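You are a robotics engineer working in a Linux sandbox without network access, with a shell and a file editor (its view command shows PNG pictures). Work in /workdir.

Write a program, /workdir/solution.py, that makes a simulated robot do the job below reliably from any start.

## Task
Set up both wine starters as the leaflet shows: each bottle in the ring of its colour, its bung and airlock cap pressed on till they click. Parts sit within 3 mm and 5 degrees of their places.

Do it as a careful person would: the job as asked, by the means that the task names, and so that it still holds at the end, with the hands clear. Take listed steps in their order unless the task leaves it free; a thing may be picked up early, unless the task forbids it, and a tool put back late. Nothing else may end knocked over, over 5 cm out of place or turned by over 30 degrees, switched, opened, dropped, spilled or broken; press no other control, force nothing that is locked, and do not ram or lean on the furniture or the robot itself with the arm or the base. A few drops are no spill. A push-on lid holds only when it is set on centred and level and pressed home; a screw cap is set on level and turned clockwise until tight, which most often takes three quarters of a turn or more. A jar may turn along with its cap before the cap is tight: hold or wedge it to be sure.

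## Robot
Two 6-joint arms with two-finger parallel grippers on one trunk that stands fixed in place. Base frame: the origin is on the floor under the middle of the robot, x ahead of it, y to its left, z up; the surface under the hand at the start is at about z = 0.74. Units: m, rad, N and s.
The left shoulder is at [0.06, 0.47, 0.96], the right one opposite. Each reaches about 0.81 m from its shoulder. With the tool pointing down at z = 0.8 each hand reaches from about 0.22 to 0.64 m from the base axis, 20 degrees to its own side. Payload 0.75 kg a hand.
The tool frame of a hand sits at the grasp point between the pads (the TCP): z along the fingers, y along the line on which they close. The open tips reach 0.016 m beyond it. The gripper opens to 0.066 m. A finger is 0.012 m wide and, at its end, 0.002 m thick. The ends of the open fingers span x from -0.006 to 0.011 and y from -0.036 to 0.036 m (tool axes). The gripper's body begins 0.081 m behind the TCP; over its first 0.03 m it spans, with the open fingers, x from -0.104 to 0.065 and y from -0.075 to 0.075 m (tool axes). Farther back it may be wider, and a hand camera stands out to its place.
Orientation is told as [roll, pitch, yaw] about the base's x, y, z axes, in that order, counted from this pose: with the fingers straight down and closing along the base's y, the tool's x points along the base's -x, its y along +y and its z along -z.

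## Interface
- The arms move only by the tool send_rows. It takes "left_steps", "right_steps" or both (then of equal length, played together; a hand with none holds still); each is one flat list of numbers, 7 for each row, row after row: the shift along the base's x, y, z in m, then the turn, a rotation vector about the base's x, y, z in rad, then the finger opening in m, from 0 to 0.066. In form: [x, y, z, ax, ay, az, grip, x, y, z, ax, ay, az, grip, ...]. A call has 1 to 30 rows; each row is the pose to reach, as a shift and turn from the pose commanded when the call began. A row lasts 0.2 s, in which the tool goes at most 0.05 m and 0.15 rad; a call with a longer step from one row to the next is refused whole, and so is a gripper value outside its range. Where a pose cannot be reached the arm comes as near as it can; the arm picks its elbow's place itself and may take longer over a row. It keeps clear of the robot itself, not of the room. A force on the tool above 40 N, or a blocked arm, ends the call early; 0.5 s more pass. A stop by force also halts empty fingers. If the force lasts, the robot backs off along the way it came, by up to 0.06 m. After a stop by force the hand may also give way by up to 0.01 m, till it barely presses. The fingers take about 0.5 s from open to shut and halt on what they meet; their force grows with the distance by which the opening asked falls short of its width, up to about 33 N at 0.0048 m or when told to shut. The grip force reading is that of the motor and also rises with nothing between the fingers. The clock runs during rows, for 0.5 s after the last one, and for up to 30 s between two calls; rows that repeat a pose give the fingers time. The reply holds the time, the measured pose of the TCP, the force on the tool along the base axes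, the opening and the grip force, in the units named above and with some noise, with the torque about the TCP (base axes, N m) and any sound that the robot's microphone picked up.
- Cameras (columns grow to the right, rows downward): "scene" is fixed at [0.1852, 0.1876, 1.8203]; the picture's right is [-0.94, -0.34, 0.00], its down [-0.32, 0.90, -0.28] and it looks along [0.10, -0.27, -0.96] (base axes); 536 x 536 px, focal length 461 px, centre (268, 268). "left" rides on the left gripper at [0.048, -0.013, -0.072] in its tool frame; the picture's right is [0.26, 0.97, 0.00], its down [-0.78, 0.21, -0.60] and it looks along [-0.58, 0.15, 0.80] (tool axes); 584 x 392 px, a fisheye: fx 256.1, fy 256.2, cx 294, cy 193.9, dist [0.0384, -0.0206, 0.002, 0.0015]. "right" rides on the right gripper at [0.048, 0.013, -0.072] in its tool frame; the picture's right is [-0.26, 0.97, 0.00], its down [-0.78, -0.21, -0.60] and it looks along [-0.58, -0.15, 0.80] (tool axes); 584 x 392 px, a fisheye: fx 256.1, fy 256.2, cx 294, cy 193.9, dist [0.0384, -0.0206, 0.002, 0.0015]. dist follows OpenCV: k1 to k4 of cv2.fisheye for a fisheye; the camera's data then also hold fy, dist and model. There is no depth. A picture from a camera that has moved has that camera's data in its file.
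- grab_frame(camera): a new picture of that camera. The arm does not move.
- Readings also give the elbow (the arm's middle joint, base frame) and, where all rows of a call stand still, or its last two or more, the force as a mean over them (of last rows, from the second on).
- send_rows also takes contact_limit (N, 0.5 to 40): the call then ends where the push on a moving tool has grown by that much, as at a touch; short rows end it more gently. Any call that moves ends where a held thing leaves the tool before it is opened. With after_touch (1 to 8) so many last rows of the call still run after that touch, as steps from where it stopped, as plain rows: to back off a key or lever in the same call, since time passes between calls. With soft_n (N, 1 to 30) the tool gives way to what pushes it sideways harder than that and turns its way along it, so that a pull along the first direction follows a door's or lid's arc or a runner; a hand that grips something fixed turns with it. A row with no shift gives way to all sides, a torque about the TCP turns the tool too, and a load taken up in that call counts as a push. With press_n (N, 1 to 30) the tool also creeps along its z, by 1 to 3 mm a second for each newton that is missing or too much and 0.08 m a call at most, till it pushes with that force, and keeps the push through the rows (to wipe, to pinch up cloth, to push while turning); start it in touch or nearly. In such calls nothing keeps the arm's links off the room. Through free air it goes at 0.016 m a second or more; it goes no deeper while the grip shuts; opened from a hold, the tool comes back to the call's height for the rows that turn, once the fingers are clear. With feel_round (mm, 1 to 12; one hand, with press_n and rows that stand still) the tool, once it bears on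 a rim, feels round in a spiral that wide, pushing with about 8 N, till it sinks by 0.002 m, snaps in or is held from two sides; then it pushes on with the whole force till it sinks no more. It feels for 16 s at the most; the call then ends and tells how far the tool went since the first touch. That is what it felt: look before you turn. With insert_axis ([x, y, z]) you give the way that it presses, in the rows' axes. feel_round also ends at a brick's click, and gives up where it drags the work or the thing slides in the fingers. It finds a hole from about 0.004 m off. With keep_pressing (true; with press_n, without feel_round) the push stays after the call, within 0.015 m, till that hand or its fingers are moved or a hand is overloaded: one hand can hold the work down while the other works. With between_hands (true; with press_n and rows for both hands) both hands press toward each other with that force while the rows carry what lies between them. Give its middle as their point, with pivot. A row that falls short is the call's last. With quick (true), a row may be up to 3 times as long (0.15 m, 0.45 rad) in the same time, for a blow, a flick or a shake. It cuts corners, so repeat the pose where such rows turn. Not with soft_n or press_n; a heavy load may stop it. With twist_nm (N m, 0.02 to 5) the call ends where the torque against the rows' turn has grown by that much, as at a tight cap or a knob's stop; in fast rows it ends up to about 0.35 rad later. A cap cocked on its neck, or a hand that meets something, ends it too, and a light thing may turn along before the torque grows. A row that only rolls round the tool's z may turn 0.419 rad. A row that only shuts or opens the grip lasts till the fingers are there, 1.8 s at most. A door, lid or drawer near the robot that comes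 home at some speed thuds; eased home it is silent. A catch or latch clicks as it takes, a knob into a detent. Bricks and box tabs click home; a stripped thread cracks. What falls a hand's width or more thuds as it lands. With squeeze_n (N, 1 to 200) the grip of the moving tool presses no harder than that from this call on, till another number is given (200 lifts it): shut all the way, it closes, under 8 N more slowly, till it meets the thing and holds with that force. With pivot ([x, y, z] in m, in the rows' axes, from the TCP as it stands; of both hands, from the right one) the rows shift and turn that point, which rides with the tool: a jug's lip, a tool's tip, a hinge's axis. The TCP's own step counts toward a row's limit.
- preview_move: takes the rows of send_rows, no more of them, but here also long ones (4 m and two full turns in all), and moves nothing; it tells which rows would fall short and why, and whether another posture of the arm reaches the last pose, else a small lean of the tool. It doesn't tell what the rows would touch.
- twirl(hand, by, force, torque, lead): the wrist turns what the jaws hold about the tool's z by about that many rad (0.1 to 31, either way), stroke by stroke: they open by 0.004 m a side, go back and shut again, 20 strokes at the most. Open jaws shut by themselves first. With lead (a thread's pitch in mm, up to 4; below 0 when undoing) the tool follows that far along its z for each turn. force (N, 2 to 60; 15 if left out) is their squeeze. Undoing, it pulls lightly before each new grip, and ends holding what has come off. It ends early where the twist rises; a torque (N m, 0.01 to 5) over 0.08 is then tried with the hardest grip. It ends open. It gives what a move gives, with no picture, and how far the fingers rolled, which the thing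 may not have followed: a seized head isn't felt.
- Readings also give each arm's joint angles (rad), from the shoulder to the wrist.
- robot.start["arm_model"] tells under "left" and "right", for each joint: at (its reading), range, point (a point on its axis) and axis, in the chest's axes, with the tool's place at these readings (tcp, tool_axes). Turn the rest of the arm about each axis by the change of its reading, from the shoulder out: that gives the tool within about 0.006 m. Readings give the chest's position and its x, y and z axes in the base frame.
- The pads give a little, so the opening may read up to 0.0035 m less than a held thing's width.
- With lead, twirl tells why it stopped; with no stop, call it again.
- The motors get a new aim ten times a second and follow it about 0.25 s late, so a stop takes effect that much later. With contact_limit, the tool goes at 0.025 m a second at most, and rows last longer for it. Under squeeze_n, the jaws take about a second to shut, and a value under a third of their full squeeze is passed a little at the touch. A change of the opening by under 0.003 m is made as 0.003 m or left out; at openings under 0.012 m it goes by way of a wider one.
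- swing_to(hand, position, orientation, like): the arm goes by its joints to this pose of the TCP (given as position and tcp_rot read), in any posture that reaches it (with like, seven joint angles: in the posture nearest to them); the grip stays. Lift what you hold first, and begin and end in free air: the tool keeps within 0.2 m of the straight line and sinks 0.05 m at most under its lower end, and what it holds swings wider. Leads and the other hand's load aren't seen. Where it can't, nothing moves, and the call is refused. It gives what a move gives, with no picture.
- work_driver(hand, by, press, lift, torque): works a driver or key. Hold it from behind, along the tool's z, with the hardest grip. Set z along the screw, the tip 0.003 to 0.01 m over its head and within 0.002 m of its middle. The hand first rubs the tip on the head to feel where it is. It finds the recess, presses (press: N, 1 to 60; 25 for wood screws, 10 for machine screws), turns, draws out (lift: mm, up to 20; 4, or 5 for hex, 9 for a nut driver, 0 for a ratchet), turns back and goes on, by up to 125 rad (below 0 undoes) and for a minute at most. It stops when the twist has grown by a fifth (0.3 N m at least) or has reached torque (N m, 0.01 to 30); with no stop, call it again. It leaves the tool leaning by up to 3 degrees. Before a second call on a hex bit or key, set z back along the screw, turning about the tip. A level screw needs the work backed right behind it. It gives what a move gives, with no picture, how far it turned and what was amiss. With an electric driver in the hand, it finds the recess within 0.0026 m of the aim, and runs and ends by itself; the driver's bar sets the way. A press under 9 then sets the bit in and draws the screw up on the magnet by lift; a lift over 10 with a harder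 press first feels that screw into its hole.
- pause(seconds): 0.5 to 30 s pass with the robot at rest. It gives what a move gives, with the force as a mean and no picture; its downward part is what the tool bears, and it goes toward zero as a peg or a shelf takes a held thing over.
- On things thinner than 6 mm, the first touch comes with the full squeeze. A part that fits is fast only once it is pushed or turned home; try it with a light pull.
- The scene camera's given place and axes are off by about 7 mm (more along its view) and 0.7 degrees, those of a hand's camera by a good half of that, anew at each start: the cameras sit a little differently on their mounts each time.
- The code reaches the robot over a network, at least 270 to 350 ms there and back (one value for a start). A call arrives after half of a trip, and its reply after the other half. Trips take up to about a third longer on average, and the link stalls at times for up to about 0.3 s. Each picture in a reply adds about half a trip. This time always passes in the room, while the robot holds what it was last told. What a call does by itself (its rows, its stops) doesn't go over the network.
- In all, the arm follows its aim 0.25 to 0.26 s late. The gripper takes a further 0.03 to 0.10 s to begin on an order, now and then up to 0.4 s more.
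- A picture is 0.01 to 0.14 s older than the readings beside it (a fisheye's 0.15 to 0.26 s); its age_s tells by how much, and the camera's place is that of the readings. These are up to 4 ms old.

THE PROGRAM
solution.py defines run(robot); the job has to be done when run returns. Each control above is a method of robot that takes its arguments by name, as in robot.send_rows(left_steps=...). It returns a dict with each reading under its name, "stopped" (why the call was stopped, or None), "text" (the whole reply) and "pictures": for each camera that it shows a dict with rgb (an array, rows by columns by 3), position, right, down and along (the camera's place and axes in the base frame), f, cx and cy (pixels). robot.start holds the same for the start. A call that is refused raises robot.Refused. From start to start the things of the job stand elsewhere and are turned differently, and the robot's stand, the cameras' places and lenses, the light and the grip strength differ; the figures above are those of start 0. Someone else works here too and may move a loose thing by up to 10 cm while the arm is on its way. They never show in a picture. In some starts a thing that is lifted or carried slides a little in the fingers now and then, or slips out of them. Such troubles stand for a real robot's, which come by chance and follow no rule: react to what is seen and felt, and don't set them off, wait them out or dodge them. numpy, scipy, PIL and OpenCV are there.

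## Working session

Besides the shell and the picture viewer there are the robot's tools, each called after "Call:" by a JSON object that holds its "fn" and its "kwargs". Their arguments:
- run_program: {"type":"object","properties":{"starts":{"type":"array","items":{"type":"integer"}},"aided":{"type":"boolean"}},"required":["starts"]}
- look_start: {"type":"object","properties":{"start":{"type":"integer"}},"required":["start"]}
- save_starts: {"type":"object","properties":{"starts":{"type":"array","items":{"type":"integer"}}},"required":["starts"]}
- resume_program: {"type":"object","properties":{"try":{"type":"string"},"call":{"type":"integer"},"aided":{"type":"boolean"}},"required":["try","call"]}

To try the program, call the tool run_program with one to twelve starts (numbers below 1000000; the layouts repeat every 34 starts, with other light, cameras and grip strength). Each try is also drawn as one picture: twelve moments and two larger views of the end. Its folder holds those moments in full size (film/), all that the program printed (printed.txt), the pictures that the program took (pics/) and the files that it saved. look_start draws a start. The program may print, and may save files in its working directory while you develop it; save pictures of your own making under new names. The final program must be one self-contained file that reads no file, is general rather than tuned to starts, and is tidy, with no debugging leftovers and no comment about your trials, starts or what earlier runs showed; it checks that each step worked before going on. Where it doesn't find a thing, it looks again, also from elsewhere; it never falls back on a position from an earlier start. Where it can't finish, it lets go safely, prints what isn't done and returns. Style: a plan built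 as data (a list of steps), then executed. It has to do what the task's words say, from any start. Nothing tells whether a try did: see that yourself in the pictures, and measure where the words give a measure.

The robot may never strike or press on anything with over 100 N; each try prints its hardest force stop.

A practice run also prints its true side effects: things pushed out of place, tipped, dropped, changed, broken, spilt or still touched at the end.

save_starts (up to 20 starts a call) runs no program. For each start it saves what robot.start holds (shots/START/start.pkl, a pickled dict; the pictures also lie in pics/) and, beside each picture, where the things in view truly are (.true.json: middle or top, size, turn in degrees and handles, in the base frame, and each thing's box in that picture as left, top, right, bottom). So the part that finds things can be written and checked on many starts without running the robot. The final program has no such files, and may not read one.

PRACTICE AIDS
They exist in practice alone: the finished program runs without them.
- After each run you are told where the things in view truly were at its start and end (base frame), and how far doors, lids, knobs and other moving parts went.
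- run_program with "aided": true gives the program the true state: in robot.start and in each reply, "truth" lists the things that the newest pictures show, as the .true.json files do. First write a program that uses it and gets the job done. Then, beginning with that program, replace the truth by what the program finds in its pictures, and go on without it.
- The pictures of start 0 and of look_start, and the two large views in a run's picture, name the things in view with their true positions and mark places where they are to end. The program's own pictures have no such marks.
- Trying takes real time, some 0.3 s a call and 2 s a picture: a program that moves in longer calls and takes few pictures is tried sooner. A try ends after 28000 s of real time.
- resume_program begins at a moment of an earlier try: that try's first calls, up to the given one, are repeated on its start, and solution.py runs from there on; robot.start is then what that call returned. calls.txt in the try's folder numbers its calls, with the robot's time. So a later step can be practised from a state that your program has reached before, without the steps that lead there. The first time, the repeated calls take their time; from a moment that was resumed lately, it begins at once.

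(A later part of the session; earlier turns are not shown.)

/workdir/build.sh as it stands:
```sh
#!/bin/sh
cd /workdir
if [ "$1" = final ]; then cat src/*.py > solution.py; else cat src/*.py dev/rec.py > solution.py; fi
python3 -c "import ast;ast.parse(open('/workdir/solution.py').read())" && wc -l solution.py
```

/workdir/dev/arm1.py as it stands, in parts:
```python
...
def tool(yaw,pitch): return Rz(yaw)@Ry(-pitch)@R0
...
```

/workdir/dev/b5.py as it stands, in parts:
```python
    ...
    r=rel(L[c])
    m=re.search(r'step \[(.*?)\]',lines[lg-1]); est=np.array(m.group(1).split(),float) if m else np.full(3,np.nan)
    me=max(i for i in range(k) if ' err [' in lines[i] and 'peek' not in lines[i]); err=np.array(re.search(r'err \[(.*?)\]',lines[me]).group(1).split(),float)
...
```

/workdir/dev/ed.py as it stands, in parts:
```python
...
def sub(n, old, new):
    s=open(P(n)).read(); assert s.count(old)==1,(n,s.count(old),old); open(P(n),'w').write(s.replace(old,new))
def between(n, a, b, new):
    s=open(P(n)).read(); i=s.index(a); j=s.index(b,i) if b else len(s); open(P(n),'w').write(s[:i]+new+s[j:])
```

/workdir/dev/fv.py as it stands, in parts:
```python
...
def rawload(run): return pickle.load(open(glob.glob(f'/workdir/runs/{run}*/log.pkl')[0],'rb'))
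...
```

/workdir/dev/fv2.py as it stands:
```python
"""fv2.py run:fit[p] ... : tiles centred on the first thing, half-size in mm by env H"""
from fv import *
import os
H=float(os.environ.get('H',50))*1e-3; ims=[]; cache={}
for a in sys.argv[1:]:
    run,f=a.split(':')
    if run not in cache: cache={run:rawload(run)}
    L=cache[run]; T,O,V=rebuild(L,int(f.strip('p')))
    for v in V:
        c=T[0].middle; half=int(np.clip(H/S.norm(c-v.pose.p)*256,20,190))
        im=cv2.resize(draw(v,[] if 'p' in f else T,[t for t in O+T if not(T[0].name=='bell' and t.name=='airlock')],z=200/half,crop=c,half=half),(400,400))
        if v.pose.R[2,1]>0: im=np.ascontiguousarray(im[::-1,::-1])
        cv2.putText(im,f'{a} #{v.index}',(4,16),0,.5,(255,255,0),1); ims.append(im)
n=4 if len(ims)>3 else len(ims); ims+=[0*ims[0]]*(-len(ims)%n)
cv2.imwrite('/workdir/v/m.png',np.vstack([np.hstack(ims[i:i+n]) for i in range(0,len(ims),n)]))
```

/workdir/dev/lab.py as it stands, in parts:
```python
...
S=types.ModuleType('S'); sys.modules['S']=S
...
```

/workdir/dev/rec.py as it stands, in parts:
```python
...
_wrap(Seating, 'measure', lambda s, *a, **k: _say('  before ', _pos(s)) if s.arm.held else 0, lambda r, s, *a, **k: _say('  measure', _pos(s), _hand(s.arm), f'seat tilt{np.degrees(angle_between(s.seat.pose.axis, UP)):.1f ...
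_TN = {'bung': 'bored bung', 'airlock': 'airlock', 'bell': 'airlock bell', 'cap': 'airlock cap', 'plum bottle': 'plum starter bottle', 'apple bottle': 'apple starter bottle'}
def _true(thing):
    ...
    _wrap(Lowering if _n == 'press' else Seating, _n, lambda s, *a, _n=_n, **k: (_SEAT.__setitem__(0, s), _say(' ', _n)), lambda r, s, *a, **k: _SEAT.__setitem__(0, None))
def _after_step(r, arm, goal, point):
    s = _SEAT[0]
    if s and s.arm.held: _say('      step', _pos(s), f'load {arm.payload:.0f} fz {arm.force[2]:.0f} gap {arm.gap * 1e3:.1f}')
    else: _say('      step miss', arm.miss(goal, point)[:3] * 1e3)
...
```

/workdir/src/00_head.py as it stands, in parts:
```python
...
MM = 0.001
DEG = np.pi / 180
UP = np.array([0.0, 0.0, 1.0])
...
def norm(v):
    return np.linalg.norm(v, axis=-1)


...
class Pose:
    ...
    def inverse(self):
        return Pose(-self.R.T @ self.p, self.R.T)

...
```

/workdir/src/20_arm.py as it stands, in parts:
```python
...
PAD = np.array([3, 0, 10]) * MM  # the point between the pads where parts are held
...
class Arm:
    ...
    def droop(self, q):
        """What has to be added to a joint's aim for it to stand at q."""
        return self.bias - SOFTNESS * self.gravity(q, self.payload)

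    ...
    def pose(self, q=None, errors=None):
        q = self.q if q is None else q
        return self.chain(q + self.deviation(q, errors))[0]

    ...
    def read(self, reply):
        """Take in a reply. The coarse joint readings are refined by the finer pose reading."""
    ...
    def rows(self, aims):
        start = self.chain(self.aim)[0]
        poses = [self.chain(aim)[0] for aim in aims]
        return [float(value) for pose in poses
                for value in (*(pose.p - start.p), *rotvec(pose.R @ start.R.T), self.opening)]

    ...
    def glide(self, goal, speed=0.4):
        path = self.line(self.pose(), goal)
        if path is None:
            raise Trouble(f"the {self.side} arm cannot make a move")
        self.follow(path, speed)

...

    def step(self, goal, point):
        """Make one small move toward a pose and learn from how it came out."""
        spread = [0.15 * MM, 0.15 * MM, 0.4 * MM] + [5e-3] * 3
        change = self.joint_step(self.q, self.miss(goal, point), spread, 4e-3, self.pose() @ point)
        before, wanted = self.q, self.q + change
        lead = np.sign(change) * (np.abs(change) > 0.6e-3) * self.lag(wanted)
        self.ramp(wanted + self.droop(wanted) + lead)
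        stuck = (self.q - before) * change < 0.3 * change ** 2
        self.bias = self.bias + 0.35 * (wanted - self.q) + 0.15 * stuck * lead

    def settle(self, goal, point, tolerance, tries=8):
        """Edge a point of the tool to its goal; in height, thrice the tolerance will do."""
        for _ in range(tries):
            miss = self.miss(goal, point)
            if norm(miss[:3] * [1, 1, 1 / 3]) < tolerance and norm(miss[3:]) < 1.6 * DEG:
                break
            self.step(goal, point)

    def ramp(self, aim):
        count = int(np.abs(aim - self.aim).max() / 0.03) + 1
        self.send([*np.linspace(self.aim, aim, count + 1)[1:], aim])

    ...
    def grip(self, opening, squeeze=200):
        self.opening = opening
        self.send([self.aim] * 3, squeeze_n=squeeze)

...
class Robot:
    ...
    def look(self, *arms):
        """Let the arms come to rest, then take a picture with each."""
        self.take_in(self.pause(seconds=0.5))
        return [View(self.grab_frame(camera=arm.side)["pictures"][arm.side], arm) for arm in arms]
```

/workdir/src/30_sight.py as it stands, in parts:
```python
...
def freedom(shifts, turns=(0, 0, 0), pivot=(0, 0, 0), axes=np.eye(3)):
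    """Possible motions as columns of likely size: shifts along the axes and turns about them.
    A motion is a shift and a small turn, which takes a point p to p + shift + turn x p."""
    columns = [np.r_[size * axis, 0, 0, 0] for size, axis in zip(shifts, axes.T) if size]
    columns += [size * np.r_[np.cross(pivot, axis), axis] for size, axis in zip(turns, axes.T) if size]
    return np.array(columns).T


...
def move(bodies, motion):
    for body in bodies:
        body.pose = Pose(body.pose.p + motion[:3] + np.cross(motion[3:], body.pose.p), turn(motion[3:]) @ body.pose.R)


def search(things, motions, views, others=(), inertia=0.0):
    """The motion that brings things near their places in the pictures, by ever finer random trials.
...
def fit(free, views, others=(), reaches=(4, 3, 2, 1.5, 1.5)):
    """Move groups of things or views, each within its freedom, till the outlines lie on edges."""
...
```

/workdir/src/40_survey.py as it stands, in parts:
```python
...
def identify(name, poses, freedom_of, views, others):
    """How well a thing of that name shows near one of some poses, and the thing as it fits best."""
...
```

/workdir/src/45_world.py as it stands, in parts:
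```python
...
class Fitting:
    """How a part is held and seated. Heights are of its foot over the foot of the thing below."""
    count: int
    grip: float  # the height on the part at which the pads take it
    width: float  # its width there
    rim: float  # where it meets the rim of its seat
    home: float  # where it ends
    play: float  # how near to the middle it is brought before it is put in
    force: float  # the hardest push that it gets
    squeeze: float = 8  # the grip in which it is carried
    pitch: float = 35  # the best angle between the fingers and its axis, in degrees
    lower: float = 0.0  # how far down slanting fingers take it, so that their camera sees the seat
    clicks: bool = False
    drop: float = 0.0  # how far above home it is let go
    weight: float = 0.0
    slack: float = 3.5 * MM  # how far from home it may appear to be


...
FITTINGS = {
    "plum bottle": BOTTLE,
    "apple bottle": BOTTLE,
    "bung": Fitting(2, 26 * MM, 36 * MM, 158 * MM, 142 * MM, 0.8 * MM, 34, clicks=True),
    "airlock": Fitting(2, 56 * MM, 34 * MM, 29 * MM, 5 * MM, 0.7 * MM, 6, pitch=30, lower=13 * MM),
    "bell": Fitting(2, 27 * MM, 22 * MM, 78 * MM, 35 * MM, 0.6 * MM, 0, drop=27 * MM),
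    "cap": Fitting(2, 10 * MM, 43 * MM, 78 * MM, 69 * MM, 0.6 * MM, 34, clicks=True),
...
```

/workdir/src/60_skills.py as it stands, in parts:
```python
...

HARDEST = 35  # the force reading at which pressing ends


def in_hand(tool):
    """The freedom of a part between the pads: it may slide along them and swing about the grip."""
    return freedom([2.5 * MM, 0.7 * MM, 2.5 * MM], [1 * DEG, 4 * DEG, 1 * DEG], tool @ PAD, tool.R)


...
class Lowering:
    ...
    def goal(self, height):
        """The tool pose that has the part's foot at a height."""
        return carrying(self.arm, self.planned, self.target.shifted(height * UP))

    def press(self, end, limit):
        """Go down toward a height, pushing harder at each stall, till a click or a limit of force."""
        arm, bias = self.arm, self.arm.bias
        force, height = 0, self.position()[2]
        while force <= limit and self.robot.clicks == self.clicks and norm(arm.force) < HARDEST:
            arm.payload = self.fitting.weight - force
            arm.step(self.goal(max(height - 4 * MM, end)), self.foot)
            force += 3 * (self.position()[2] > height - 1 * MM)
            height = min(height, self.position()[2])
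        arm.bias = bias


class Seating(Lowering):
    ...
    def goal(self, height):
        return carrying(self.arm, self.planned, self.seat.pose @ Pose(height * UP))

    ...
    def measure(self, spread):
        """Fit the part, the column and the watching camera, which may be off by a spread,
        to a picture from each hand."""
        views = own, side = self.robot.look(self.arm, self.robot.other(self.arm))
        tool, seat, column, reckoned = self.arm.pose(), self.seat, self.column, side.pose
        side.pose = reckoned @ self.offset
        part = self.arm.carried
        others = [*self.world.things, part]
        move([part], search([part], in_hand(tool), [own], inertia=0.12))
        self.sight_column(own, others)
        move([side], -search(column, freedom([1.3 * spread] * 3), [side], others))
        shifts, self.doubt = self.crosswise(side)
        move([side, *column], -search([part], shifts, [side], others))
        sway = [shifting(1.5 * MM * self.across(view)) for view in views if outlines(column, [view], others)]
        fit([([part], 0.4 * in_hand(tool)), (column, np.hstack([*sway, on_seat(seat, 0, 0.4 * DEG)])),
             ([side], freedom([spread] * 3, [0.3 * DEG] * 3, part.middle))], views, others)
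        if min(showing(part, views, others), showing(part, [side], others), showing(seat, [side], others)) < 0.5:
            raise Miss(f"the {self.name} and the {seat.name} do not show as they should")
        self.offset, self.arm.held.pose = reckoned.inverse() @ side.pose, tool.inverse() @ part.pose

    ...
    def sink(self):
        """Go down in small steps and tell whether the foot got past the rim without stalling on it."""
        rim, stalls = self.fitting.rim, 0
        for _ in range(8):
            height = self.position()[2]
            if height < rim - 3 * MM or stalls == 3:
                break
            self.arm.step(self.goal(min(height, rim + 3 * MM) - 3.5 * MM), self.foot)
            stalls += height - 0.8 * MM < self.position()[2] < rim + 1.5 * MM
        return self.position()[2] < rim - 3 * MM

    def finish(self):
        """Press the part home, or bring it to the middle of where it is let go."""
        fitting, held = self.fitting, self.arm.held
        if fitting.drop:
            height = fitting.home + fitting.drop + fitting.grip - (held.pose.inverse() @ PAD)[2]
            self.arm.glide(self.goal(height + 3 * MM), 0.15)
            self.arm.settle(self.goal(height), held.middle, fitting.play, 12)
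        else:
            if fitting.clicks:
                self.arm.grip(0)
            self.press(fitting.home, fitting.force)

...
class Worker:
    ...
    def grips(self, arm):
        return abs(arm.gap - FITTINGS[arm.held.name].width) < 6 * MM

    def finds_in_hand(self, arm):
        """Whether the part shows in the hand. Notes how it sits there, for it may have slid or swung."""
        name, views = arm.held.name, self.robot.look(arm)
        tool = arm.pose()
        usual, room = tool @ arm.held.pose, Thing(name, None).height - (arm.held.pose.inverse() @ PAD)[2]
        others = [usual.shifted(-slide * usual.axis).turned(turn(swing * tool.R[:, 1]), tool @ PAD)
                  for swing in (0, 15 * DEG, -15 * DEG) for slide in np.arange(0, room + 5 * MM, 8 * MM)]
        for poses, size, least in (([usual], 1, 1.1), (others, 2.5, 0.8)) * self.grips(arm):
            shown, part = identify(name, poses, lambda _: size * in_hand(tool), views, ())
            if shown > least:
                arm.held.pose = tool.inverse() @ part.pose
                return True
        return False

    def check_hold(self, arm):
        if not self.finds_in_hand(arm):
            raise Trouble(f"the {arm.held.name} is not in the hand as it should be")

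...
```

```bash
cd /workdir; cat > dev/b6.py <<'EOF'
from fv import *
import re
for run in sys.argv[1:]:
    L=rawload(run); lines=open(f'/workdir/runs/{run}/trace.txt').read().split('\n'); on=False
    for l in lines:
        if 'PICK' in l: on='PICK bell' in l
        if on and re.search('PICK|hold|measure|let_go|found',l):
            c=int(re.match(r'\[(\d+)',l).group(1)); T=[t for e in L[c-1:c+1] for t in e['reply'].get('truth') or [] if t['name']=='airlock bell' and t['centre'][2]>.77 and abs(t['centre'][2]-.951)>.003]
            print(l.split(']',1)[1][:120].split('offset')[0],'TRUE tilt',T[-1]['tilt'] if T else '')
EOF
cd dev; python3 b6.py 024_start3 027_start17 | cut -c1-150
```

```text
 PICK bell right cost 0.3 pitch 35 [ 454.1 -313.6  739.2] TRUE tilt 
   found [ 454.4 -314.6  739.5] tilt0.3 TRUE tilt 
   found [ 454.5 -314.8  739.5] tilt0.3 TRUE tilt 
   found [ 454.3 -314.9  739.8] tilt0.5 TRUE tilt 
   hold pad-on-part h26.0 r2.2 tilt1.7 gap21.9 TRUE tilt 
   hold pad-on-part h26.3 r1.9 tilt1.9 gap21.9 TRUE tilt 0
   measure [ -1.8  -2.3 107.5] ang1.2 pad-on-part h27.4 r0.6 tilt1.0 gap21.9 seat tilt2.1  TRUE tilt 2
   measure [-0.9  0.6 86.3] ang0.6 pad-on-part h27.3 r0.6 tilt2.5 gap21.9 seat tilt2.0  TRUE tilt 4
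   measure [-0.3  0.6 82.5] ang1.2 pad-on-part h27.2 r0.5 tilt3.1 gap21.9 seat tilt1.9  TRUE tilt 4
   let_go TRUE tilt 3
 PICK bell right cost 0.7 pitch 35 [ 659.  -308.3  739. ] TRUE tilt 
   found [ 656.3 -308.8  738.3] tilt0.2 TRUE tilt 
   found [ 655.7 -309.1  738.3] tilt0.1 TRUE tilt 
   found [ 656.2 -309.2  737.9] tilt0.3 TRUE tilt 
   hold pad-on-part h25.3 r0.4 tilt0.8 gap21.7 TRUE tilt 
   hold pad-on-part h25.1 r0.2 tilt0.6 gap21.7 TRUE tilt 0
   let_go TRUE tilt 
 PICK bell left cost 0.4 pitch 44 [290.2 132.  738.8] TRUE tilt 
   found [291.2 134.7 741.2] tilt0.3 TRUE tilt 
   found [293.2 135.9 741.9] tilt0.5 TRUE tilt 
   found [293.3 135.4 742.2] tilt0.8 TRUE tilt 
   hold pad-on-part h27.0 r0.2 tilt1.3 gap22.0 TRUE tilt 
   hold pad-on-part h26.9 r0.5 tilt1.8 gap22.0 TRUE tilt 0
   measure [  2.   -1.3 106.4] ang1.6 pad-on-part h28.2 r1.1 tilt0.6 gap22.0 seat tilt1.1  TRUE tilt 2
   measure [ 1.2 -2.2 92.9] ang1.0 pad-on-part h29.1 r2.8 tilt0.7 gap22.0 seat tilt0.9  TRUE tilt 4
   measure [ 0.1  0.9 83.7] ang0.3 pad-on-part h29.1 r2.9 tilt0.9 gap22.0 seat tilt0.8  TRUE tilt 5
   let_go TRUE tilt 5
 PICK bell right cost 0.4 pitch 35 [ 244.8 -279.6  739.9] TRUE tilt 
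   found [ 247.6 -281.9  741.5] tilt0.2 TRUE tilt 
   found [ 247.3 -282.2  741.6] tilt0.7 TRUE tilt 
   found [ 247.3 -282.   741.4] tilt0.9 TRUE tilt 
   hold True pad-on-part h27.1 r1.2 tilt2.7 gap22.0 true [-2.6  2.9 -1. ] tilt 0 TRUE tilt 
   hold True pad-on-part h26.9 r1.1 tilt1.2 gap22.0 true [-2.3  3.  -1.7] tilt 0 TRUE tilt 0
   hold True pad-on-part h27.1 r0.9 tilt0.8 gap22.0 true [ 3.2  3.9 -1.4] tilt 2 TRUE tilt 2
   measure [ -0.3   5.  106.9] ang1.2 pad-on-part h28.5 r0.9 tilt0.3 gap22.0 seat tilt1.2  TRUE tilt 2
   measure [-1.4  1.9 90.7] ang0.8 pad-on-part h28.9 r1.6 tilt1.2 gap22.0 seat tilt1.7  TRUE tilt 2
   measure [-0.4 -0.6 81.4] ang2.0 pad-on-part h29.0 r2.3 tilt2.5 gap22.0 seat tilt1.5  TRUE tilt 3
   let_go TRUE tilt 2
 PICK bell left cost 0.5 pitch 55 [442.7  49.1 740.2] TRUE tilt 
   found [444.9  50.4 741.5] tilt0.7 TRUE tilt 
   found [444.8  50.5 741.6] tilt0.8 TRUE tilt 
   found [444.6  50.7 741.5] tilt1.0 TRUE tilt 
   hold True pad-on-part h27.8 r0.6 tilt0.5 gap21.7 true [-0.8 -4.  -1.3] tilt 0 TRUE tilt 
   hold True pad-on-part h29.1 r3.9 tilt7.1 gap21.7 true [ 0.  -1.7  0.7] tilt 0 TRUE tilt 0
   hold True pad-on-part h29.5 r5.0 tilt3.7 gap21.7 true [-1.4 -1.7  1.6] tilt 8 TRUE tilt 8
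   measure [ -0.6  -6.6 110.3] ang2.9 pad-on-part h29.8 r5.4 tilt4.0 gap21.7 seat tilt1.1  TRUE tilt 8
   measure [-0.2 -1.1 92. ] ang1.8 pad-on-part h30.2 r6.1 tilt2.1 gap21.7 seat tilt1.0  TRUE tilt 6
   measure [ 0.5  0.5 81.1] ang0.2 pad-on-part h30.2 r6.7 tilt1.1 gap21.7 seat tilt1.1  TRUE tilt 5
   let_go TRUE tilt 4
```

```bash
cd /workdir/dev; cat > b7.py <<'EOF'
from fv import *
import re
np.set_printoptions(precision=0,suppress=True,linewidth=200)
def rel(e,c):
    T=e.get('reply',{}).get('truth') or []; out={}
    for t in T:
        if t['centre'][2]>.93 and S.norm(np.subtract(t['centre'],c)[:2])<.012: out[t['name']]=t
    return out
for f in sorted(glob.glob(f'/workdir/runs/{sys.argv[1]}/trace.txt')):
    run=f.split('/')[-2]; L=rawload(run); lines=open(f).read().split('\n'); on=False; rows=[]
    for l in lines:
        if 'PICK' in l: on='PICK cap' in l; rows=[]
        if on and ' step [' in l: rows.append((int(re.match(r'\[(\d+)',l).group(1)),np.array(re.search(r'step \[(.*?)\]',l).group(1).split(),float)))
        if on and 'let_go' in l and rows:
            caps=[t for t in L[rows[-1][0]]['reply'].get('truth') or [] if t['name']=='airlock cap' and t['centre'][2]>.96]
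            best=None
            for cap in caps:
                seq=[(c,p,rel(L[c],cap['centre'])) for c,p in rows]
                seq=[(c,p,r) for c,p,r in seq if len(r)==3]
                if seq and seq[0][2]['airlock cap']['centre'][2]>.98: best=seq
            if best:
                s=''; last=None
                for c,p,r in best:
                    b=(np.subtract(r['airlock bell']['centre'],r['airlock']['centre'])*1e3)[:2]; k=np.subtract(r['airlock cap']['centre'],r['airlock']['centre'])*1e3
                    big=last is not None and (S.norm(b-last)>1.2 or abs(r['airlock bell']['tilt']-r['airlock']['tilt'])>1.5)
                    if k[2]<50: s+=f" {'*' if big else ''}{k[2]+33:.0f}({S.norm(k[:2]):.0f},{r['airlock cap']['tilt']})"
                    if last is None: first=b
                    last=b
                print(run[:3],run[9:],first,last,'d%.1f'%S.norm(first-last),s[:110])
            on=False
EOF
python3 b7.py '02[4789]*'
```

```text
024 11 [2. 0.] [2. 1.] d1.0  82(2,1) 80(1,1) 76(1,1) 71(1,1) *71(1,1) 71(0,1) 70(0,1) 70(0,1) 70(1,1) 69(1,1)
024 11 [ 0. -2.] [-2.  0.] d2.8  79(1,2) 80(2,2) 82(1,2) 81(1,2) 82(1,2) 82(1,2) 79(1,1) 77(1,1) 76(1,2) 74(1,3) *71(0,3) 71(0,3) 70(0,1) 70(0
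024 12 [1. 0.] [2. 2.] d2.2  81(1,1) 82(0,0) 73(1,1) *70(1,0) 71(1,0) 70(0,0) 70(0,0) 70(0,0) 70(0,0) 70(0,0) 69(0,0)
024 12 [1. 0.] [0. 0.] d1.0  79(1,2) 80(0,2) 82(0,1) 78(1,2) 77(0,1) 73(0,1) 71(1,1) 71(1,1) 71(1,1) 70(0,1) 70(0,1) 70(0,1) 69(0,1)
024 13 [ 2. -2.] [ 2. -2.] d0.0  80(1,0) 79(2,0) 81(0,1) 77(1,1) 74(1,4) 72(0,3) 71(1,3) 71(0,3) 70(0,3) 70(0,3) 70(1,3) 69(0,2)
024 13 [2. 1.] [3. 2.] d1.4  81(2,1) 81(1,1) 78(2,1) 78(2,0) 77(3,1) *71(1,8) 71(2,7) 71(2,7) 71(2,3) 71(2,2) 71(1,2) 70(1,2) 70(1,2) 69(1
024 3 [2. 2.] [1. 3.] d1.4  82(1,1) 75(1,3) 72(1,3) *70(1,3) *71(1,2) 71(0,2) 70(0,1) 70(0,1) 70(1,1) 69(1,1)
024 3 [ 1. -1.] [ 0. -1.] d1.0  81(1,1) 79(1,1) 75(1,1) 71(0,1) 71(1,1) 70(0,1) 70(0,1) 70(1,1) 70(1,1) 69(1,1)
024 4 [ 1. -1.] [-1. -3.] d2.8  80(1,1) 80(3,1) 81(2,1) 80(1,1) 77(1,1) *71(1,1) 72(1,1) 71(1,1) 70(0,1) 70(1,1) 70(1,1) 70(1,1) 70(1,1) *69(
024 4 [-2.  0.] [-1.  1.] d1.4  82(2,2) 81(2,2) 81(1,2) 80(2,2) 78(1,2) 76(2,2) 73(2,7) 71(2,6) *71(0,5) 71(1,2) 70(1,1) 70(1,1) 71(1,1) 69(1
024 6 [2. 1.] [2. 2.] d1.0  82(1,0) 80(1,0) 81(1,1) 81(1,1) 78(1,0) 76(1,2) 71(0,3) 71(0,3) 71(0,3) 71(0,3) 70(0,3) 70(1,3) *70(0,3) 69(0
024 6 [ 1. -2.] [ 2. -1.] d1.4  81(3,3) 81(1,3) 80(1,3) 78(1,3) 76(1,3) *70(2,3) 70(1,3) 70(1,3) 70(1,3) 70(1,3) 70(2,3) 70(2,3) 70(1,3) 70(2
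024 7 [ 1. -1.] [-1. -2.] d2.2  82(1,2) 82(1,2) 82(1,2) 81(1,2) 81(1,2) 80(1,2) 80(3,2) 80(4,2) 80(2,2) 81(1,2) 81(1,2) 80(1,2) 77(1,2) 75(0,
024 7 [1. 1.] [1. 2.] d1.0  82(1,0) 80(1,0) 80(0,0) 81(1,0) 79(0,0) 78(1,0) 72(1,1) 71(2,1) 70(1,1) 70(1,1) 70(1,1) 70(1,1) 70(1,1) 71(1,
024 9 [2. 1.] [2. 1.] d0.0  79(1,1) 80(1,1) 82(1,1) 82(0,0) 79(1,0) 77(1,0) 77(1,0) 76(1,1) 72(0,4) 71(0,4) 71(1,4) 70(0,4) 70(0,3) 70(0,
024 9 [ 3. -2.] [ 2. -2.] d1.0  81(1,0) 78(0,1) 76(0,1) 72(0,1) 71(1,1) 71(1,1) 70(1,1) 70(1,1) 70(1,1) 70(1,1) *70(0,1)
027 15 [1. 2.] [1. 2.] d0.0  80(2,0) 78(1,0) 81(0,1) 80(2,0) 73(1,1) 73(1,1) 70(1,1) 70(0,1) 70(1,1) 70(1,1) 70(1,1) 70(0,1) 70(0,1) 69(0,
027 15 [ 2. -3.] [ 0. -2.] d2.2  82(1,1) 80(1,1) 80(1,1) 80(1,1) 81(1,1) 79(0,1) 76(2,1) 74(1,1) *71(1,1) 70(1,1) *70(0,1) *70(1,1) 70(0,1) 69
027 17 [ 1. -1.] [0. 2.] d3.2  82(1,2) 82(1,2) 80(2,1) 81(2,1) 82(2,2) 80(1,1) 79(1,1) 80(0,1) 81(0,1) 81(1,2) 81(0,1) 79(1,1) 75(0,1) 73(0,
027 17 [-2.  3.] [-3.  1.] d2.2  78(1,1) 78(0,1) 79(0,1) 79(0,1) 79(1,0) 79(1,0) 77(1,1) 73(1,1) *71(1,1) 70(1,1) 70(0,0) 70(0,0) 69(0,0)
027 18 [ 1. -1.] [1. 0.] d1.0  82(1,1) 80(1,0) 82(1,1) 81(1,1) 78(1,0) 75(0,1) 72(0,1) 71(1,0) 71(1,0) 71(1,0) 71(1,0) 70(0,1) *70(0,1) 69(0
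027 18 [2. 2.] [2. 2.] d0.0  82(1,1) 81(2,1) 81(1,2) 81(2,1) 81(1,1) 80(1,1) 79(1,1) 76(1,1) 71(1,1) 71(1,1) 71(1,1) 71(1,1) 71(1,1) 70(1,
027 20 [ 1. -1.] [1. 0.] d1.0  82(1,2) 77(0,2) 76(1,1) 71(0,4) 71(0,3) 71(0,3) 71(0,3) 71(0,3) 70(1,2) 69(0,1)
027 20 [ 0. -2.] [ 0. -1.] d1.0  82(2,2) 81(2,1) 81(1,2) 79(1,2) 77(1,2) 74(0,1) 71(1,1) 70(1,1) 71(1,1) 71(1,1) 71(0,1) 70(0,0) 70(0,0) 70(1,
027 21 [ 1. -1.] [ 1. -1.] d0.0  78(1,0) 76(0,0) 76(0,1) 71(1,3) *70(0,1) *70(0,1) 70(1,0) 70(1,0) *70(1,0) 69(1,0)
027 21 [-1.  0.] [-1. -1.] d1.0  80(1,1) 77(1,1) 75(1,5) *71(0,1) 71(0,1) 70(0,0) *70(1,1) 70(1,1) 70(0,1) 69(1,1)
027 23 [ 0. -1.] [1. 0.] d1.4  82(1,1) 82(1,1) 82(1,1) 79(1,1) 82(1,1) 80(1,1) 79(1,1) 81(1,1) 81(1,1) 79(0,1) 77(0,1) 77(1,1) 72(0,4) 71(1,
027 23 [ 3. -1.] [3. 0.] d1.0  78(0,2) 81(1,1) 81(0,1) 78(1,1) 77(1,0) 76(0,0) 70(0,1) 70(0,1) 71(0,0) 71(0,0) 70(0,0) 70(1,0) 70(1,0) 69(0,
027 32 [-1. -2.] [-1. -2.] d0.0  80(1,1) 80(1,1) 79(2,1) 81(1,1) 82(1,1) 80(1,1) 77(0,1) 74(1,1) 70(1,2) 71(0,1) 70(1,1) 71(0,1) 70(1,1) 70(1,
027 32 [2. 0.] [1. 0.] d1.0  82(1,0) 82(0,0) 79(0,0) 75(0,0) 71(0,0) 71(1,0) 70(0,0) 70(0,0) 70(0,0) 70(0,1) 70(0,1) 70(1,0) 69(1,0)
028 22 [2. 1.] [2. 1.] d0.0  80(0,1) 80(0,0) 81(2,1) 82(1,1) 82(0,1) 78(1,0) 76(1,1) 74(1,1) 71(0,1) 71(1,1) 70(1,1) 70(0,1) 70(0,1) 70(1,
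028 22 [0. 2.] [0. 2.] d0.0  80(1,1) 81(1,1) 79(1,2) 82(0,2) 82(1,1) 82(0,1) 78(1,1) 74(0,2) 71(0,2) 71(0,2) 70(0,1) 70(0,1) 70(0,1) 70(0,
028 24 [ 1. -3.] [ 1. -2.] d1.0  82(2,1) 81(2,1) 77(1,1) 80(1,1) 79(2,1) 80(1,1) 74(2,0) *73(0,1) 70(1,1) *70(1,1) 70(1,0) 70(1,1) *69(0,0)
028 24 [-2.  0.] [-3.  1.] d1.4  80(2,5) 78(2,2) 74(1,3) *71(1,3) 71(1,3) 70(1,3) 70(1,3) 70(1,3) 70(1,2) 69(0,2)
028 28 [ 0. -1.] [0. 0.] d1.0  82(1,1) 82(3,1) 80(2,1) 82(1,1) 80(2,1) 77(1,1) 74(1,1) 71(1,1) *71(0,1) 70(0,1) 70(1,1) 70(1,1) 70(1,1) 70(1
028 28 [1. 0.] [1. 1.] d1.0  81(1,1) 79(1,1) *72(1,2) 71(0,1) 71(0,1) 71(0,1) 71(0,1) 71(0,1) 70(0,1) 70(1,1) 70(0,1) 69(0,0)
028 30 [2. 0.] [2. 0.] d0.0  82(0,1) 79(0,1) 76(1,1) 72(0,1) 71(0,1) 71(1,1) 71(0,1) 70(0,1) 70(1,1) 69(1,1)
028 30 [1. 1.] [1. 1.] d0.0  81(1,1) 81(0,1) 81(0,1) 80(1,1) 82(1,1) 77(1,1) 76(1,1) 74(1,1) 71(1,1) 71(0,2) 70(0,2) 70(0,2) 70(0,2) 69(1,
029 10 [ 2. -1.] [ 1. -1.] d1.0  82(3,1) 81(2,1) 80(1,1) 80(2,1) 81(3,1) 82(1,1) 79(1,1) 77(1,1) 74(1,1) 70(0,1) 70(1,1) 70(1,1) 70(1,1) 70(1,
029 10 [1. 0.] [2. 0.] d1.0  81(1,1) 77(0,1) 74(1,1) *72(1,1) 71(1,1) 71(0,1) 71(0,1) 70(1,1) 70(1,1) 70(1,1) 69(1,1)
029 14 [ 1. -1.] [ 1. -1.] d0.0  82(1,0) 80(1,0) 82(1,1) 80(1,0) 78(1,0) 76(0,0) 72(1,0) 71(1,0) 71(1,0) 70(0,0) 70(1,0) 70(0,0) 70(0,0) 70(1,
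029 14 [2. 1.] [3. 0.] d1.4  80(4,1) 82(2,2) 82(1,3) 80(0,2) 80(1,2) 81(2,2) 81(1,2) 81(1,2) 81(1,2) 81(1,2) 79(1,2) 78(1,3) 78(1,3) 75(1,
029 16 [ 1. -1.] [1. 0.] d1.0  81(0,1) 82(2,1) 82(1,1) 79(0,1) 76(1,1) 71(1,1) 71(0,1) 71(0,1) 71(1,1) 70(1,1) 70(1,1) 70(1,1) *70(1,1) *69(
029 16 [1. 2.] [1. 2.] d0.0  81(2,0) 82(1,1) 79(1,0) 79(1,0) 82(1,1) 82(1,1) 80(1,1) 80(1,1) 79(0,1) 77(0,1) 76(0,0) 72(0,4) *71(1,3) 71(1
029 19 [ 1. -1.] [ 1. -2.] d1.0  82(4,2) 80(1,2) 78(1,2) 75(2,2) 71(1,2) 70(1,1) 70(0,2) 70(1,2) 70(1,2) 70(1,2) 70(1,2) 70(2,2)
029 19 [1. 2.] [1. 1.] d1.0  82(2,1) 79(1,2) 77(1,2) 74(1,2) 71(1,2) 71(1,1) 71(1,1) 71(1,1) 70(1,1) 70(0,1) 69(0,0)
029 2 [ 0. -1.] [ 1. -1.] d1.0  80(1,1) 80(1,1) 81(1,1) 81(1,2) 82(2,2) 82(1,2) 82(1,2) 82(1,2) 82(2,2) 81(1,2) 79(1,2) 78(1,3) 75(1,3) 70(1,
029 2 [2. 2.] [1. 2.] d1.0  78(2,2) 77(3,2) 75(1,4) 71(1,4) 71(1,4) 70(1,4) 71(1,3) 71(1,2) 71(1,2) 70(1,2) 69(0,0)
029 25 [3. 1.] [3. 2.] d1.0  82(1,1) 81(1,1) 81(1,1) 80(1,2) 77(1,2) 74(1,2) *71(0,1) 71(1,1) 70(1,1) 70(1,1) *70(0,1) 70(0,1) 70(0,1) 69(
029 25 [-1. -1.] [-1. -1.] d0.0  82(2,2) 81(1,2) 80(1,2) 80(1,2) 82(1,2) 81(1,2) 77(2,1) 74(1,1) 71(0,2) 71(0,1) 71(0,2) 70(0,2) 70(1,2) 70(0,
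029 5 [ 2. -1.] [ 1. -1.] d1.0  81(1,1) 81(1,1) 81(2,1) 81(2,1) 80(1,1) 82(1,1) 81(1,1) 78(1,1) 76(1,1) 71(0,1) 71(0,1) *71(1,1) 71(1,1) 71(1
029 5 [ 3. -1.] [3. 0.] d1.0  82(3,2) 81(2,2) 77(2,1) 72(1,5) 71(1,5) 71(1,5) 70(1,2) 70(1,1) 70(1,1) 70(1,1) 69(1,1)
029 8 [3. 1.] [2. 0.] d1.4  80(1,2) 78(1,2) 74(1,1) 70(1,1) *70(1,1) 70(1,1) 70(1,1) 70(1,1) 70(1,1) 70(1,1) 69(1,1)
029 8 [2. 1.] [2. 1.] d0.0  82(1,1) 78(2,1) 75(1,1) 70(1,2) 71(1,1) 71(1,1) 71(1,1) 71(1,1) 70(1,1) 70(1,1) 69(0,1)
```

```bash
cd /workdir; grep -n "fit [0-9]* bell" runs/027_start17/trace.txt | cut -c1-110 | tail -9;  grep -n "fit [0-9]* bell" runs/024_start3/trace.txt | cut -c1-110 | tail -8
```

```text
383:[453 755s]     fit 73 bell:1.7
385:[456 759s]     fit 74 bell:1.5
389:[461 775s]     fit 75 bell:1.0
390:[461 775s]     fit 76 bell:1.4
391:[461 775s]     fit 77 bell:1.3
392:[461 775s]     fit 78 bell:1.3
396:[464 777s]     fit 79 bell:1.4/1.5 apple bottle:0.0/1.8 bung:0.0/1.2 airlock:2.1/1.7
400:[468 781s]     fit 80 bell:1.3/1.4 apple bottle:0.0/2.0 bung:0.0/1.2 airlock:1.6/1.7
409:[475 788s]     fit 81 bell:1.2/1.4 apple bottle:0.0/2.1 bung:0.0/1.3 airlock:1.2/1.5
381:[466 828s]     fit 69 bell:1.0
383:[469 832s]     fit 70 bell:1.4
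385:[472 836s]     fit 71 bell:1.3
390:[478 844s]     fit 72 bell:1.3
392:[481 848s]     fit 73 bell:1.6
398:[488 871s]     fit 74 bell:1.1/0.8 apple bottle:0.0/1.0 bung:0.0/1.0 airlock:1.0/1.6
402:[492 876s]     fit 75 bell:0.8/1.0 apple bottle:0.0/1.2 bung:0.0/1.2 airlock:1.2/1.6
408:[496 879s]     fit 76 bell:0.9/0.9 apple bottle:0.0/1.7 bung:0.0/1.3 airlock:1.2/1.4
```

```bash
cd /workdir/dev; H=28 python3 fv2.py 027_start17:73 027_start17:74 027_start17:81 027_start17:73p 027_start17:74p 027_start17:81p 024_start3:73 024_start3:73p 024_start3:76
```

```text
(no output)
```

View /workdir/v/m.png

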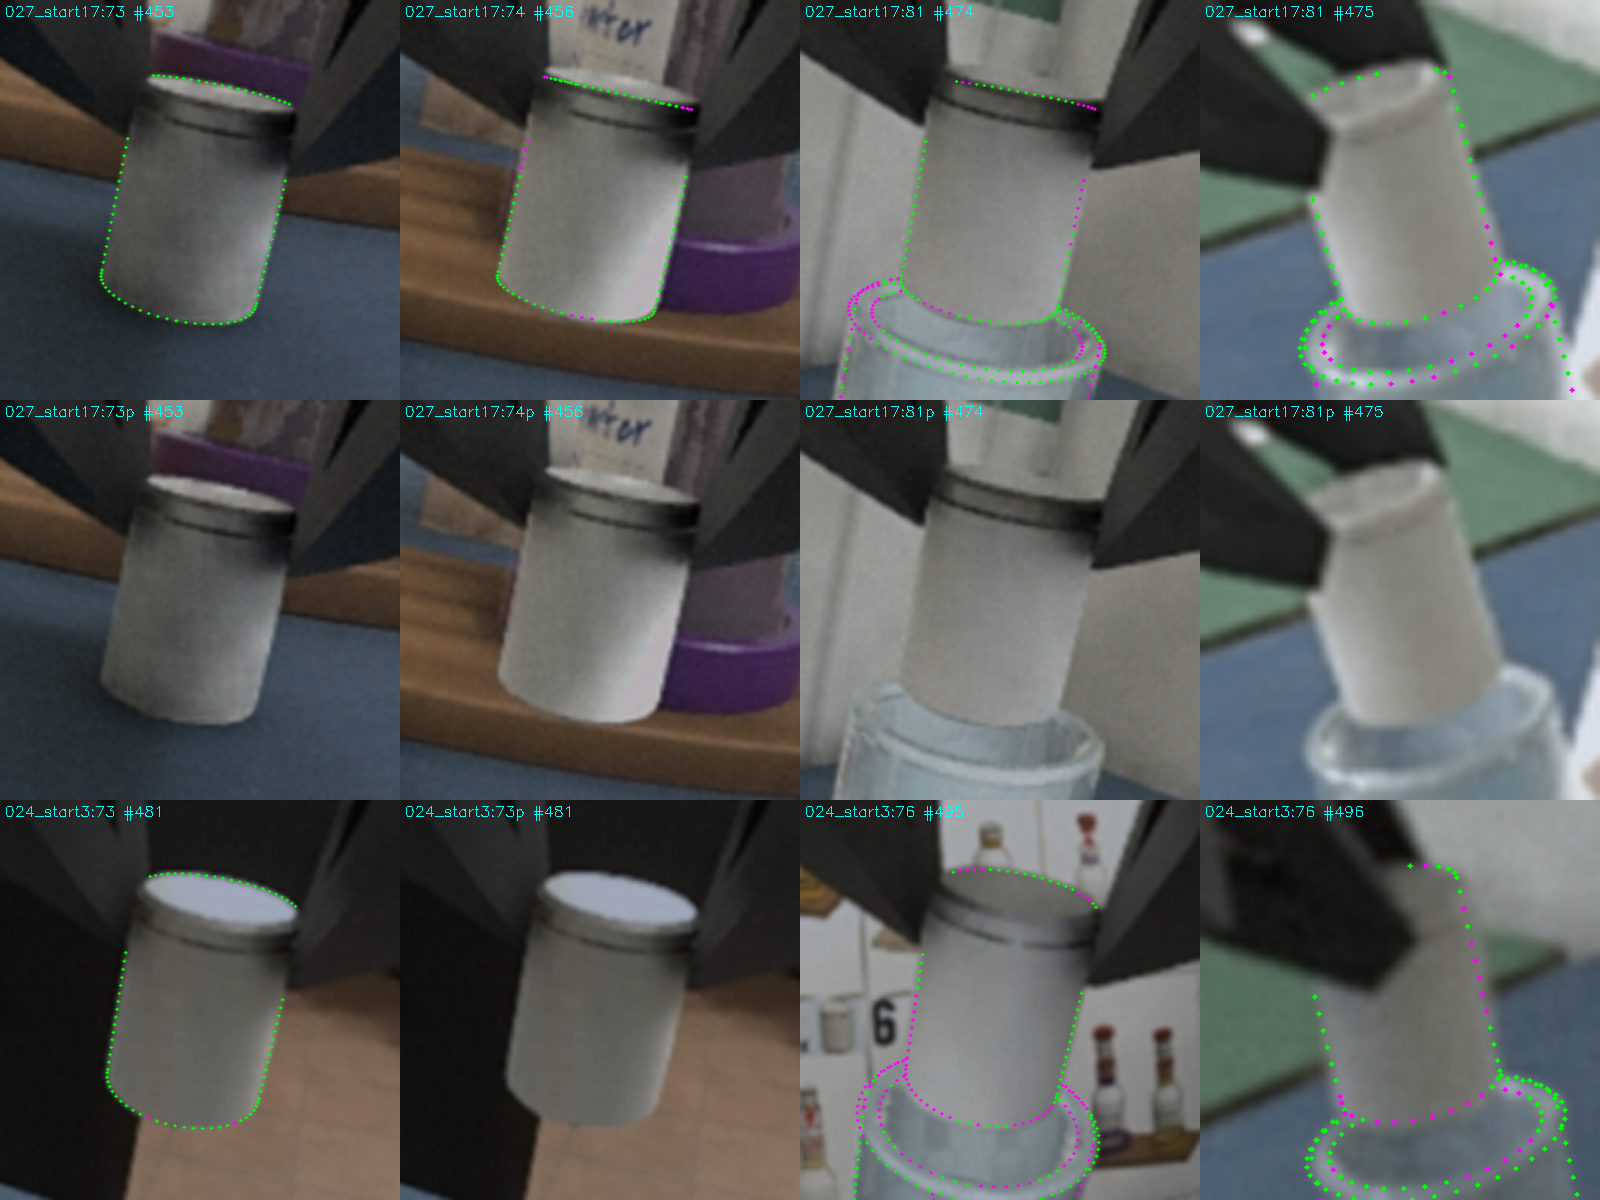

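```bash
cd /workdir/dev; cat > e1.py <<'EOF'
from ed import *
sub('45','''    clicks: bool = False
''','''    swing: float = 4 * DEG  # by how much it is apt to turn in the grip
    clicks: bool = False
''')
sub('45','0.6 * MM, 0, drop=27 * MM)','0.5 * MM, 0, swing=0.4 * DEG, drop=27 * MM)')
sub('60','''def in_hand(tool):
    """The freedom of a part between the pads: it may slide along them and swing about the grip."""
    return freedom([2.5 * MM, 0.7 * MM, 2.5 * MM], [1 * DEG, 4 * DEG, 1 * DEG], tool @ PAD, tool.R)''',
'''def in_hand(tool, swing):
    """The freedom of a part between the pads: it may slide along them and swing about the grip."""
    return freedom([2.5 * MM, 0.7 * MM, 2.5 * MM], [1 * DEG, swing, 1 * DEG], tool @ PAD, tool.R)''')
sub('60','''        part = self.arm.carried
        others = [*self.world.things, part]
        move([part], search([part], in_hand(tool), [own], inertia=0.12))''','''        part, loose = self.arm.carried, in_hand(tool, self.fitting.swing)
        others = [*self.world.things, part]
        move([part], search([part], loose, [own], inertia=0.12))''')
sub('60','fit([([part], 0.4 * in_hand(tool)), (column','fit([([part], 0.4 * loose), (column')
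between('60','''        for poses, size, least in (([usual], 1, 1.1)''','''    def check_hold''','''        shown, part = identify(name, [usual], lambda _: in_hand(tool, FITTINGS[name].swing), views, ())
        if shown < 1.1:
            better, moved = identify(name, others, lambda _: 2.5 * in_hand(tool, 4 * DEG), views, ())
            shown, part = (better, moved) if better > shown + 0.2 or shown < 0.8 else (shown, part)
        if shown > 0.8 and self.grips(arm):
            arm.held.pose = tool.inverse() @ part.pose
            return True
        return False

''')
sub('60','''            self.arm.glide(self.goal(height + 3 * MM), 0.15)
            self.arm.settle(self.goal(height), held.middle, fitting.play, 12)
''','''            self.arm.glide(self.goal(height + 3 * MM), 0.15)
            self.measure(1 * MM)
            self.arm.settle(self.goal(height), held.pose @ (held.height * UP), fitting.play, 12)
''')
sub('20','''    def step(self, goal, point):
        """Make one small move toward a pose and learn from how it came out."""''','''    def step(self, goal, point, rows=1):
        """Make one small move toward a pose, over so many rows, and learn from how it came out."""''')
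sub('20','self.ramp(wanted + self.droop(wanted) + lead)','self.ramp(wanted + self.droop(wanted) + lead, rows)')
sub('20','''    def ramp(self, aim):
        count = int(np.abs(aim - self.aim).max() / 0.03) + 1''','''    def ramp(self, aim, rows=1):
        count = int(np.abs(aim - self.aim).max() / 0.03) + rows''')
sub('60','arm.step(self.goal(max(height - 4 * MM, end)), self.foot)','arm.step(self.goal(max(height - 4 * MM, end)), self.foot, GENTLY)')
sub('60','self.arm.step(self.goal(min(height, rim + 3 * MM) - 3.5 * MM), self.foot)','self.arm.step(self.goal(min(height, rim + 3 * MM) - 3.5 * MM), self.foot, GENTLY)')
sub('60','''HARDEST = 35  # the force reading at which pressing ends
''','''HARDEST = 35  # the force reading at which pressing ends
GENTLY = 6  # the rows for a step that may end in a touch; a jolt would shift the bell
''')
EOF
cat ed.py; python3 e1.py; sed -i 's/^def _after_step(r, arm, goal, point):/def _after_step(r, arm, goal, point, *a):/' rec.py; cd ..; ./build.sh; grep -n -A22 "def finds_in_hand" src/60_skills.py
```

```text
import glob
def P(n): return glob.glob(f'/workdir/src/{n}*.py')[0] if not n.startswith('/') else n
def sub(n, old, new):
    s=open(P(n)).read(); assert s.count(old)==1,(n,s.count(old),old); open(P(n),'w').write(s.replace(old,new))
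def between(n, a, b, new):
    s=open(P(n)).read(); i=s.index(a); j=s.index(b,i) if b else len(s); open(P(n),'w').write(s[:i]+new+s[j:])
2116 solution.py
262:    def finds_in_hand(self, arm):
263-        """Whether the part shows in the hand. Notes how it sits there, for it may have slid or swung."""
264-        name, views = arm.held.name, self.robot.look(arm)
265-        tool = arm.pose()
266-        usual, room = tool @ arm.held.pose, Thing(name, None).height - (arm.held.pose.inverse() @ PAD)[2]
267-        others = [usual.shifted(-slide * usual.axis).turned(turn(swing * tool.R[:, 1]), tool @ PAD)
268-                  for swing in (0, 15 * DEG, -15 * DEG) for slide in np.arange(0, room + 5 * MM, 8 * MM)]
269-        shown, part = identify(name, [usual], lambda _: in_hand(tool, FITTINGS[name].swing), views, ())
270-        if shown < 1.1:
271-            better, moved = identify(name, others, lambda _: 2.5 * in_hand(tool, 4 * DEG), views, ())
272-            shown, part = (better, moved) if better > shown + 0.2 or shown < 0.8 else (shown, part)
273-        if shown > 0.8 and self.grips(arm):
274-            arm.held.pose = tool.inverse() @ part.pose
275-            return True
276-        return False
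277-
278-    def check_hold(self, arm):
279-        if not self.finds_in_hand(arm):
280-            raise Trouble(f"the {arm.held.name} is not in the hand as it should be")
281-
282-    def reach_for(self, hold, part):
283-        """Bring the open hand before a part and tell whether that lies the way round it was thought to."""
284-        arm = hold.arm
```

```bash
cd /workdir/dev; cat > e2.py <<'EOF'
from ed import *
sub('60','''        name, views = arm.held.name, self.robot.look(arm)
        tool = arm.pose()
        usual, room''','''        name, views = arm.held.name, self.robot.look(arm)
        if not self.grips(arm):
            return False
        tool = arm.pose()
        usual, room''')
sub('60','''        if shown > 0.8 and self.grips(arm):
            arm.held.pose = tool.inverse() @ part.pose
            return True
        return False
''','''        if shown > 0.8:
            arm.held.pose = tool.inverse() @ part.pose
        return shown > 0.8
''')
EOF
python3 e2.py; cd ..; ./build.sh
```

```text
2117 solution.py
```

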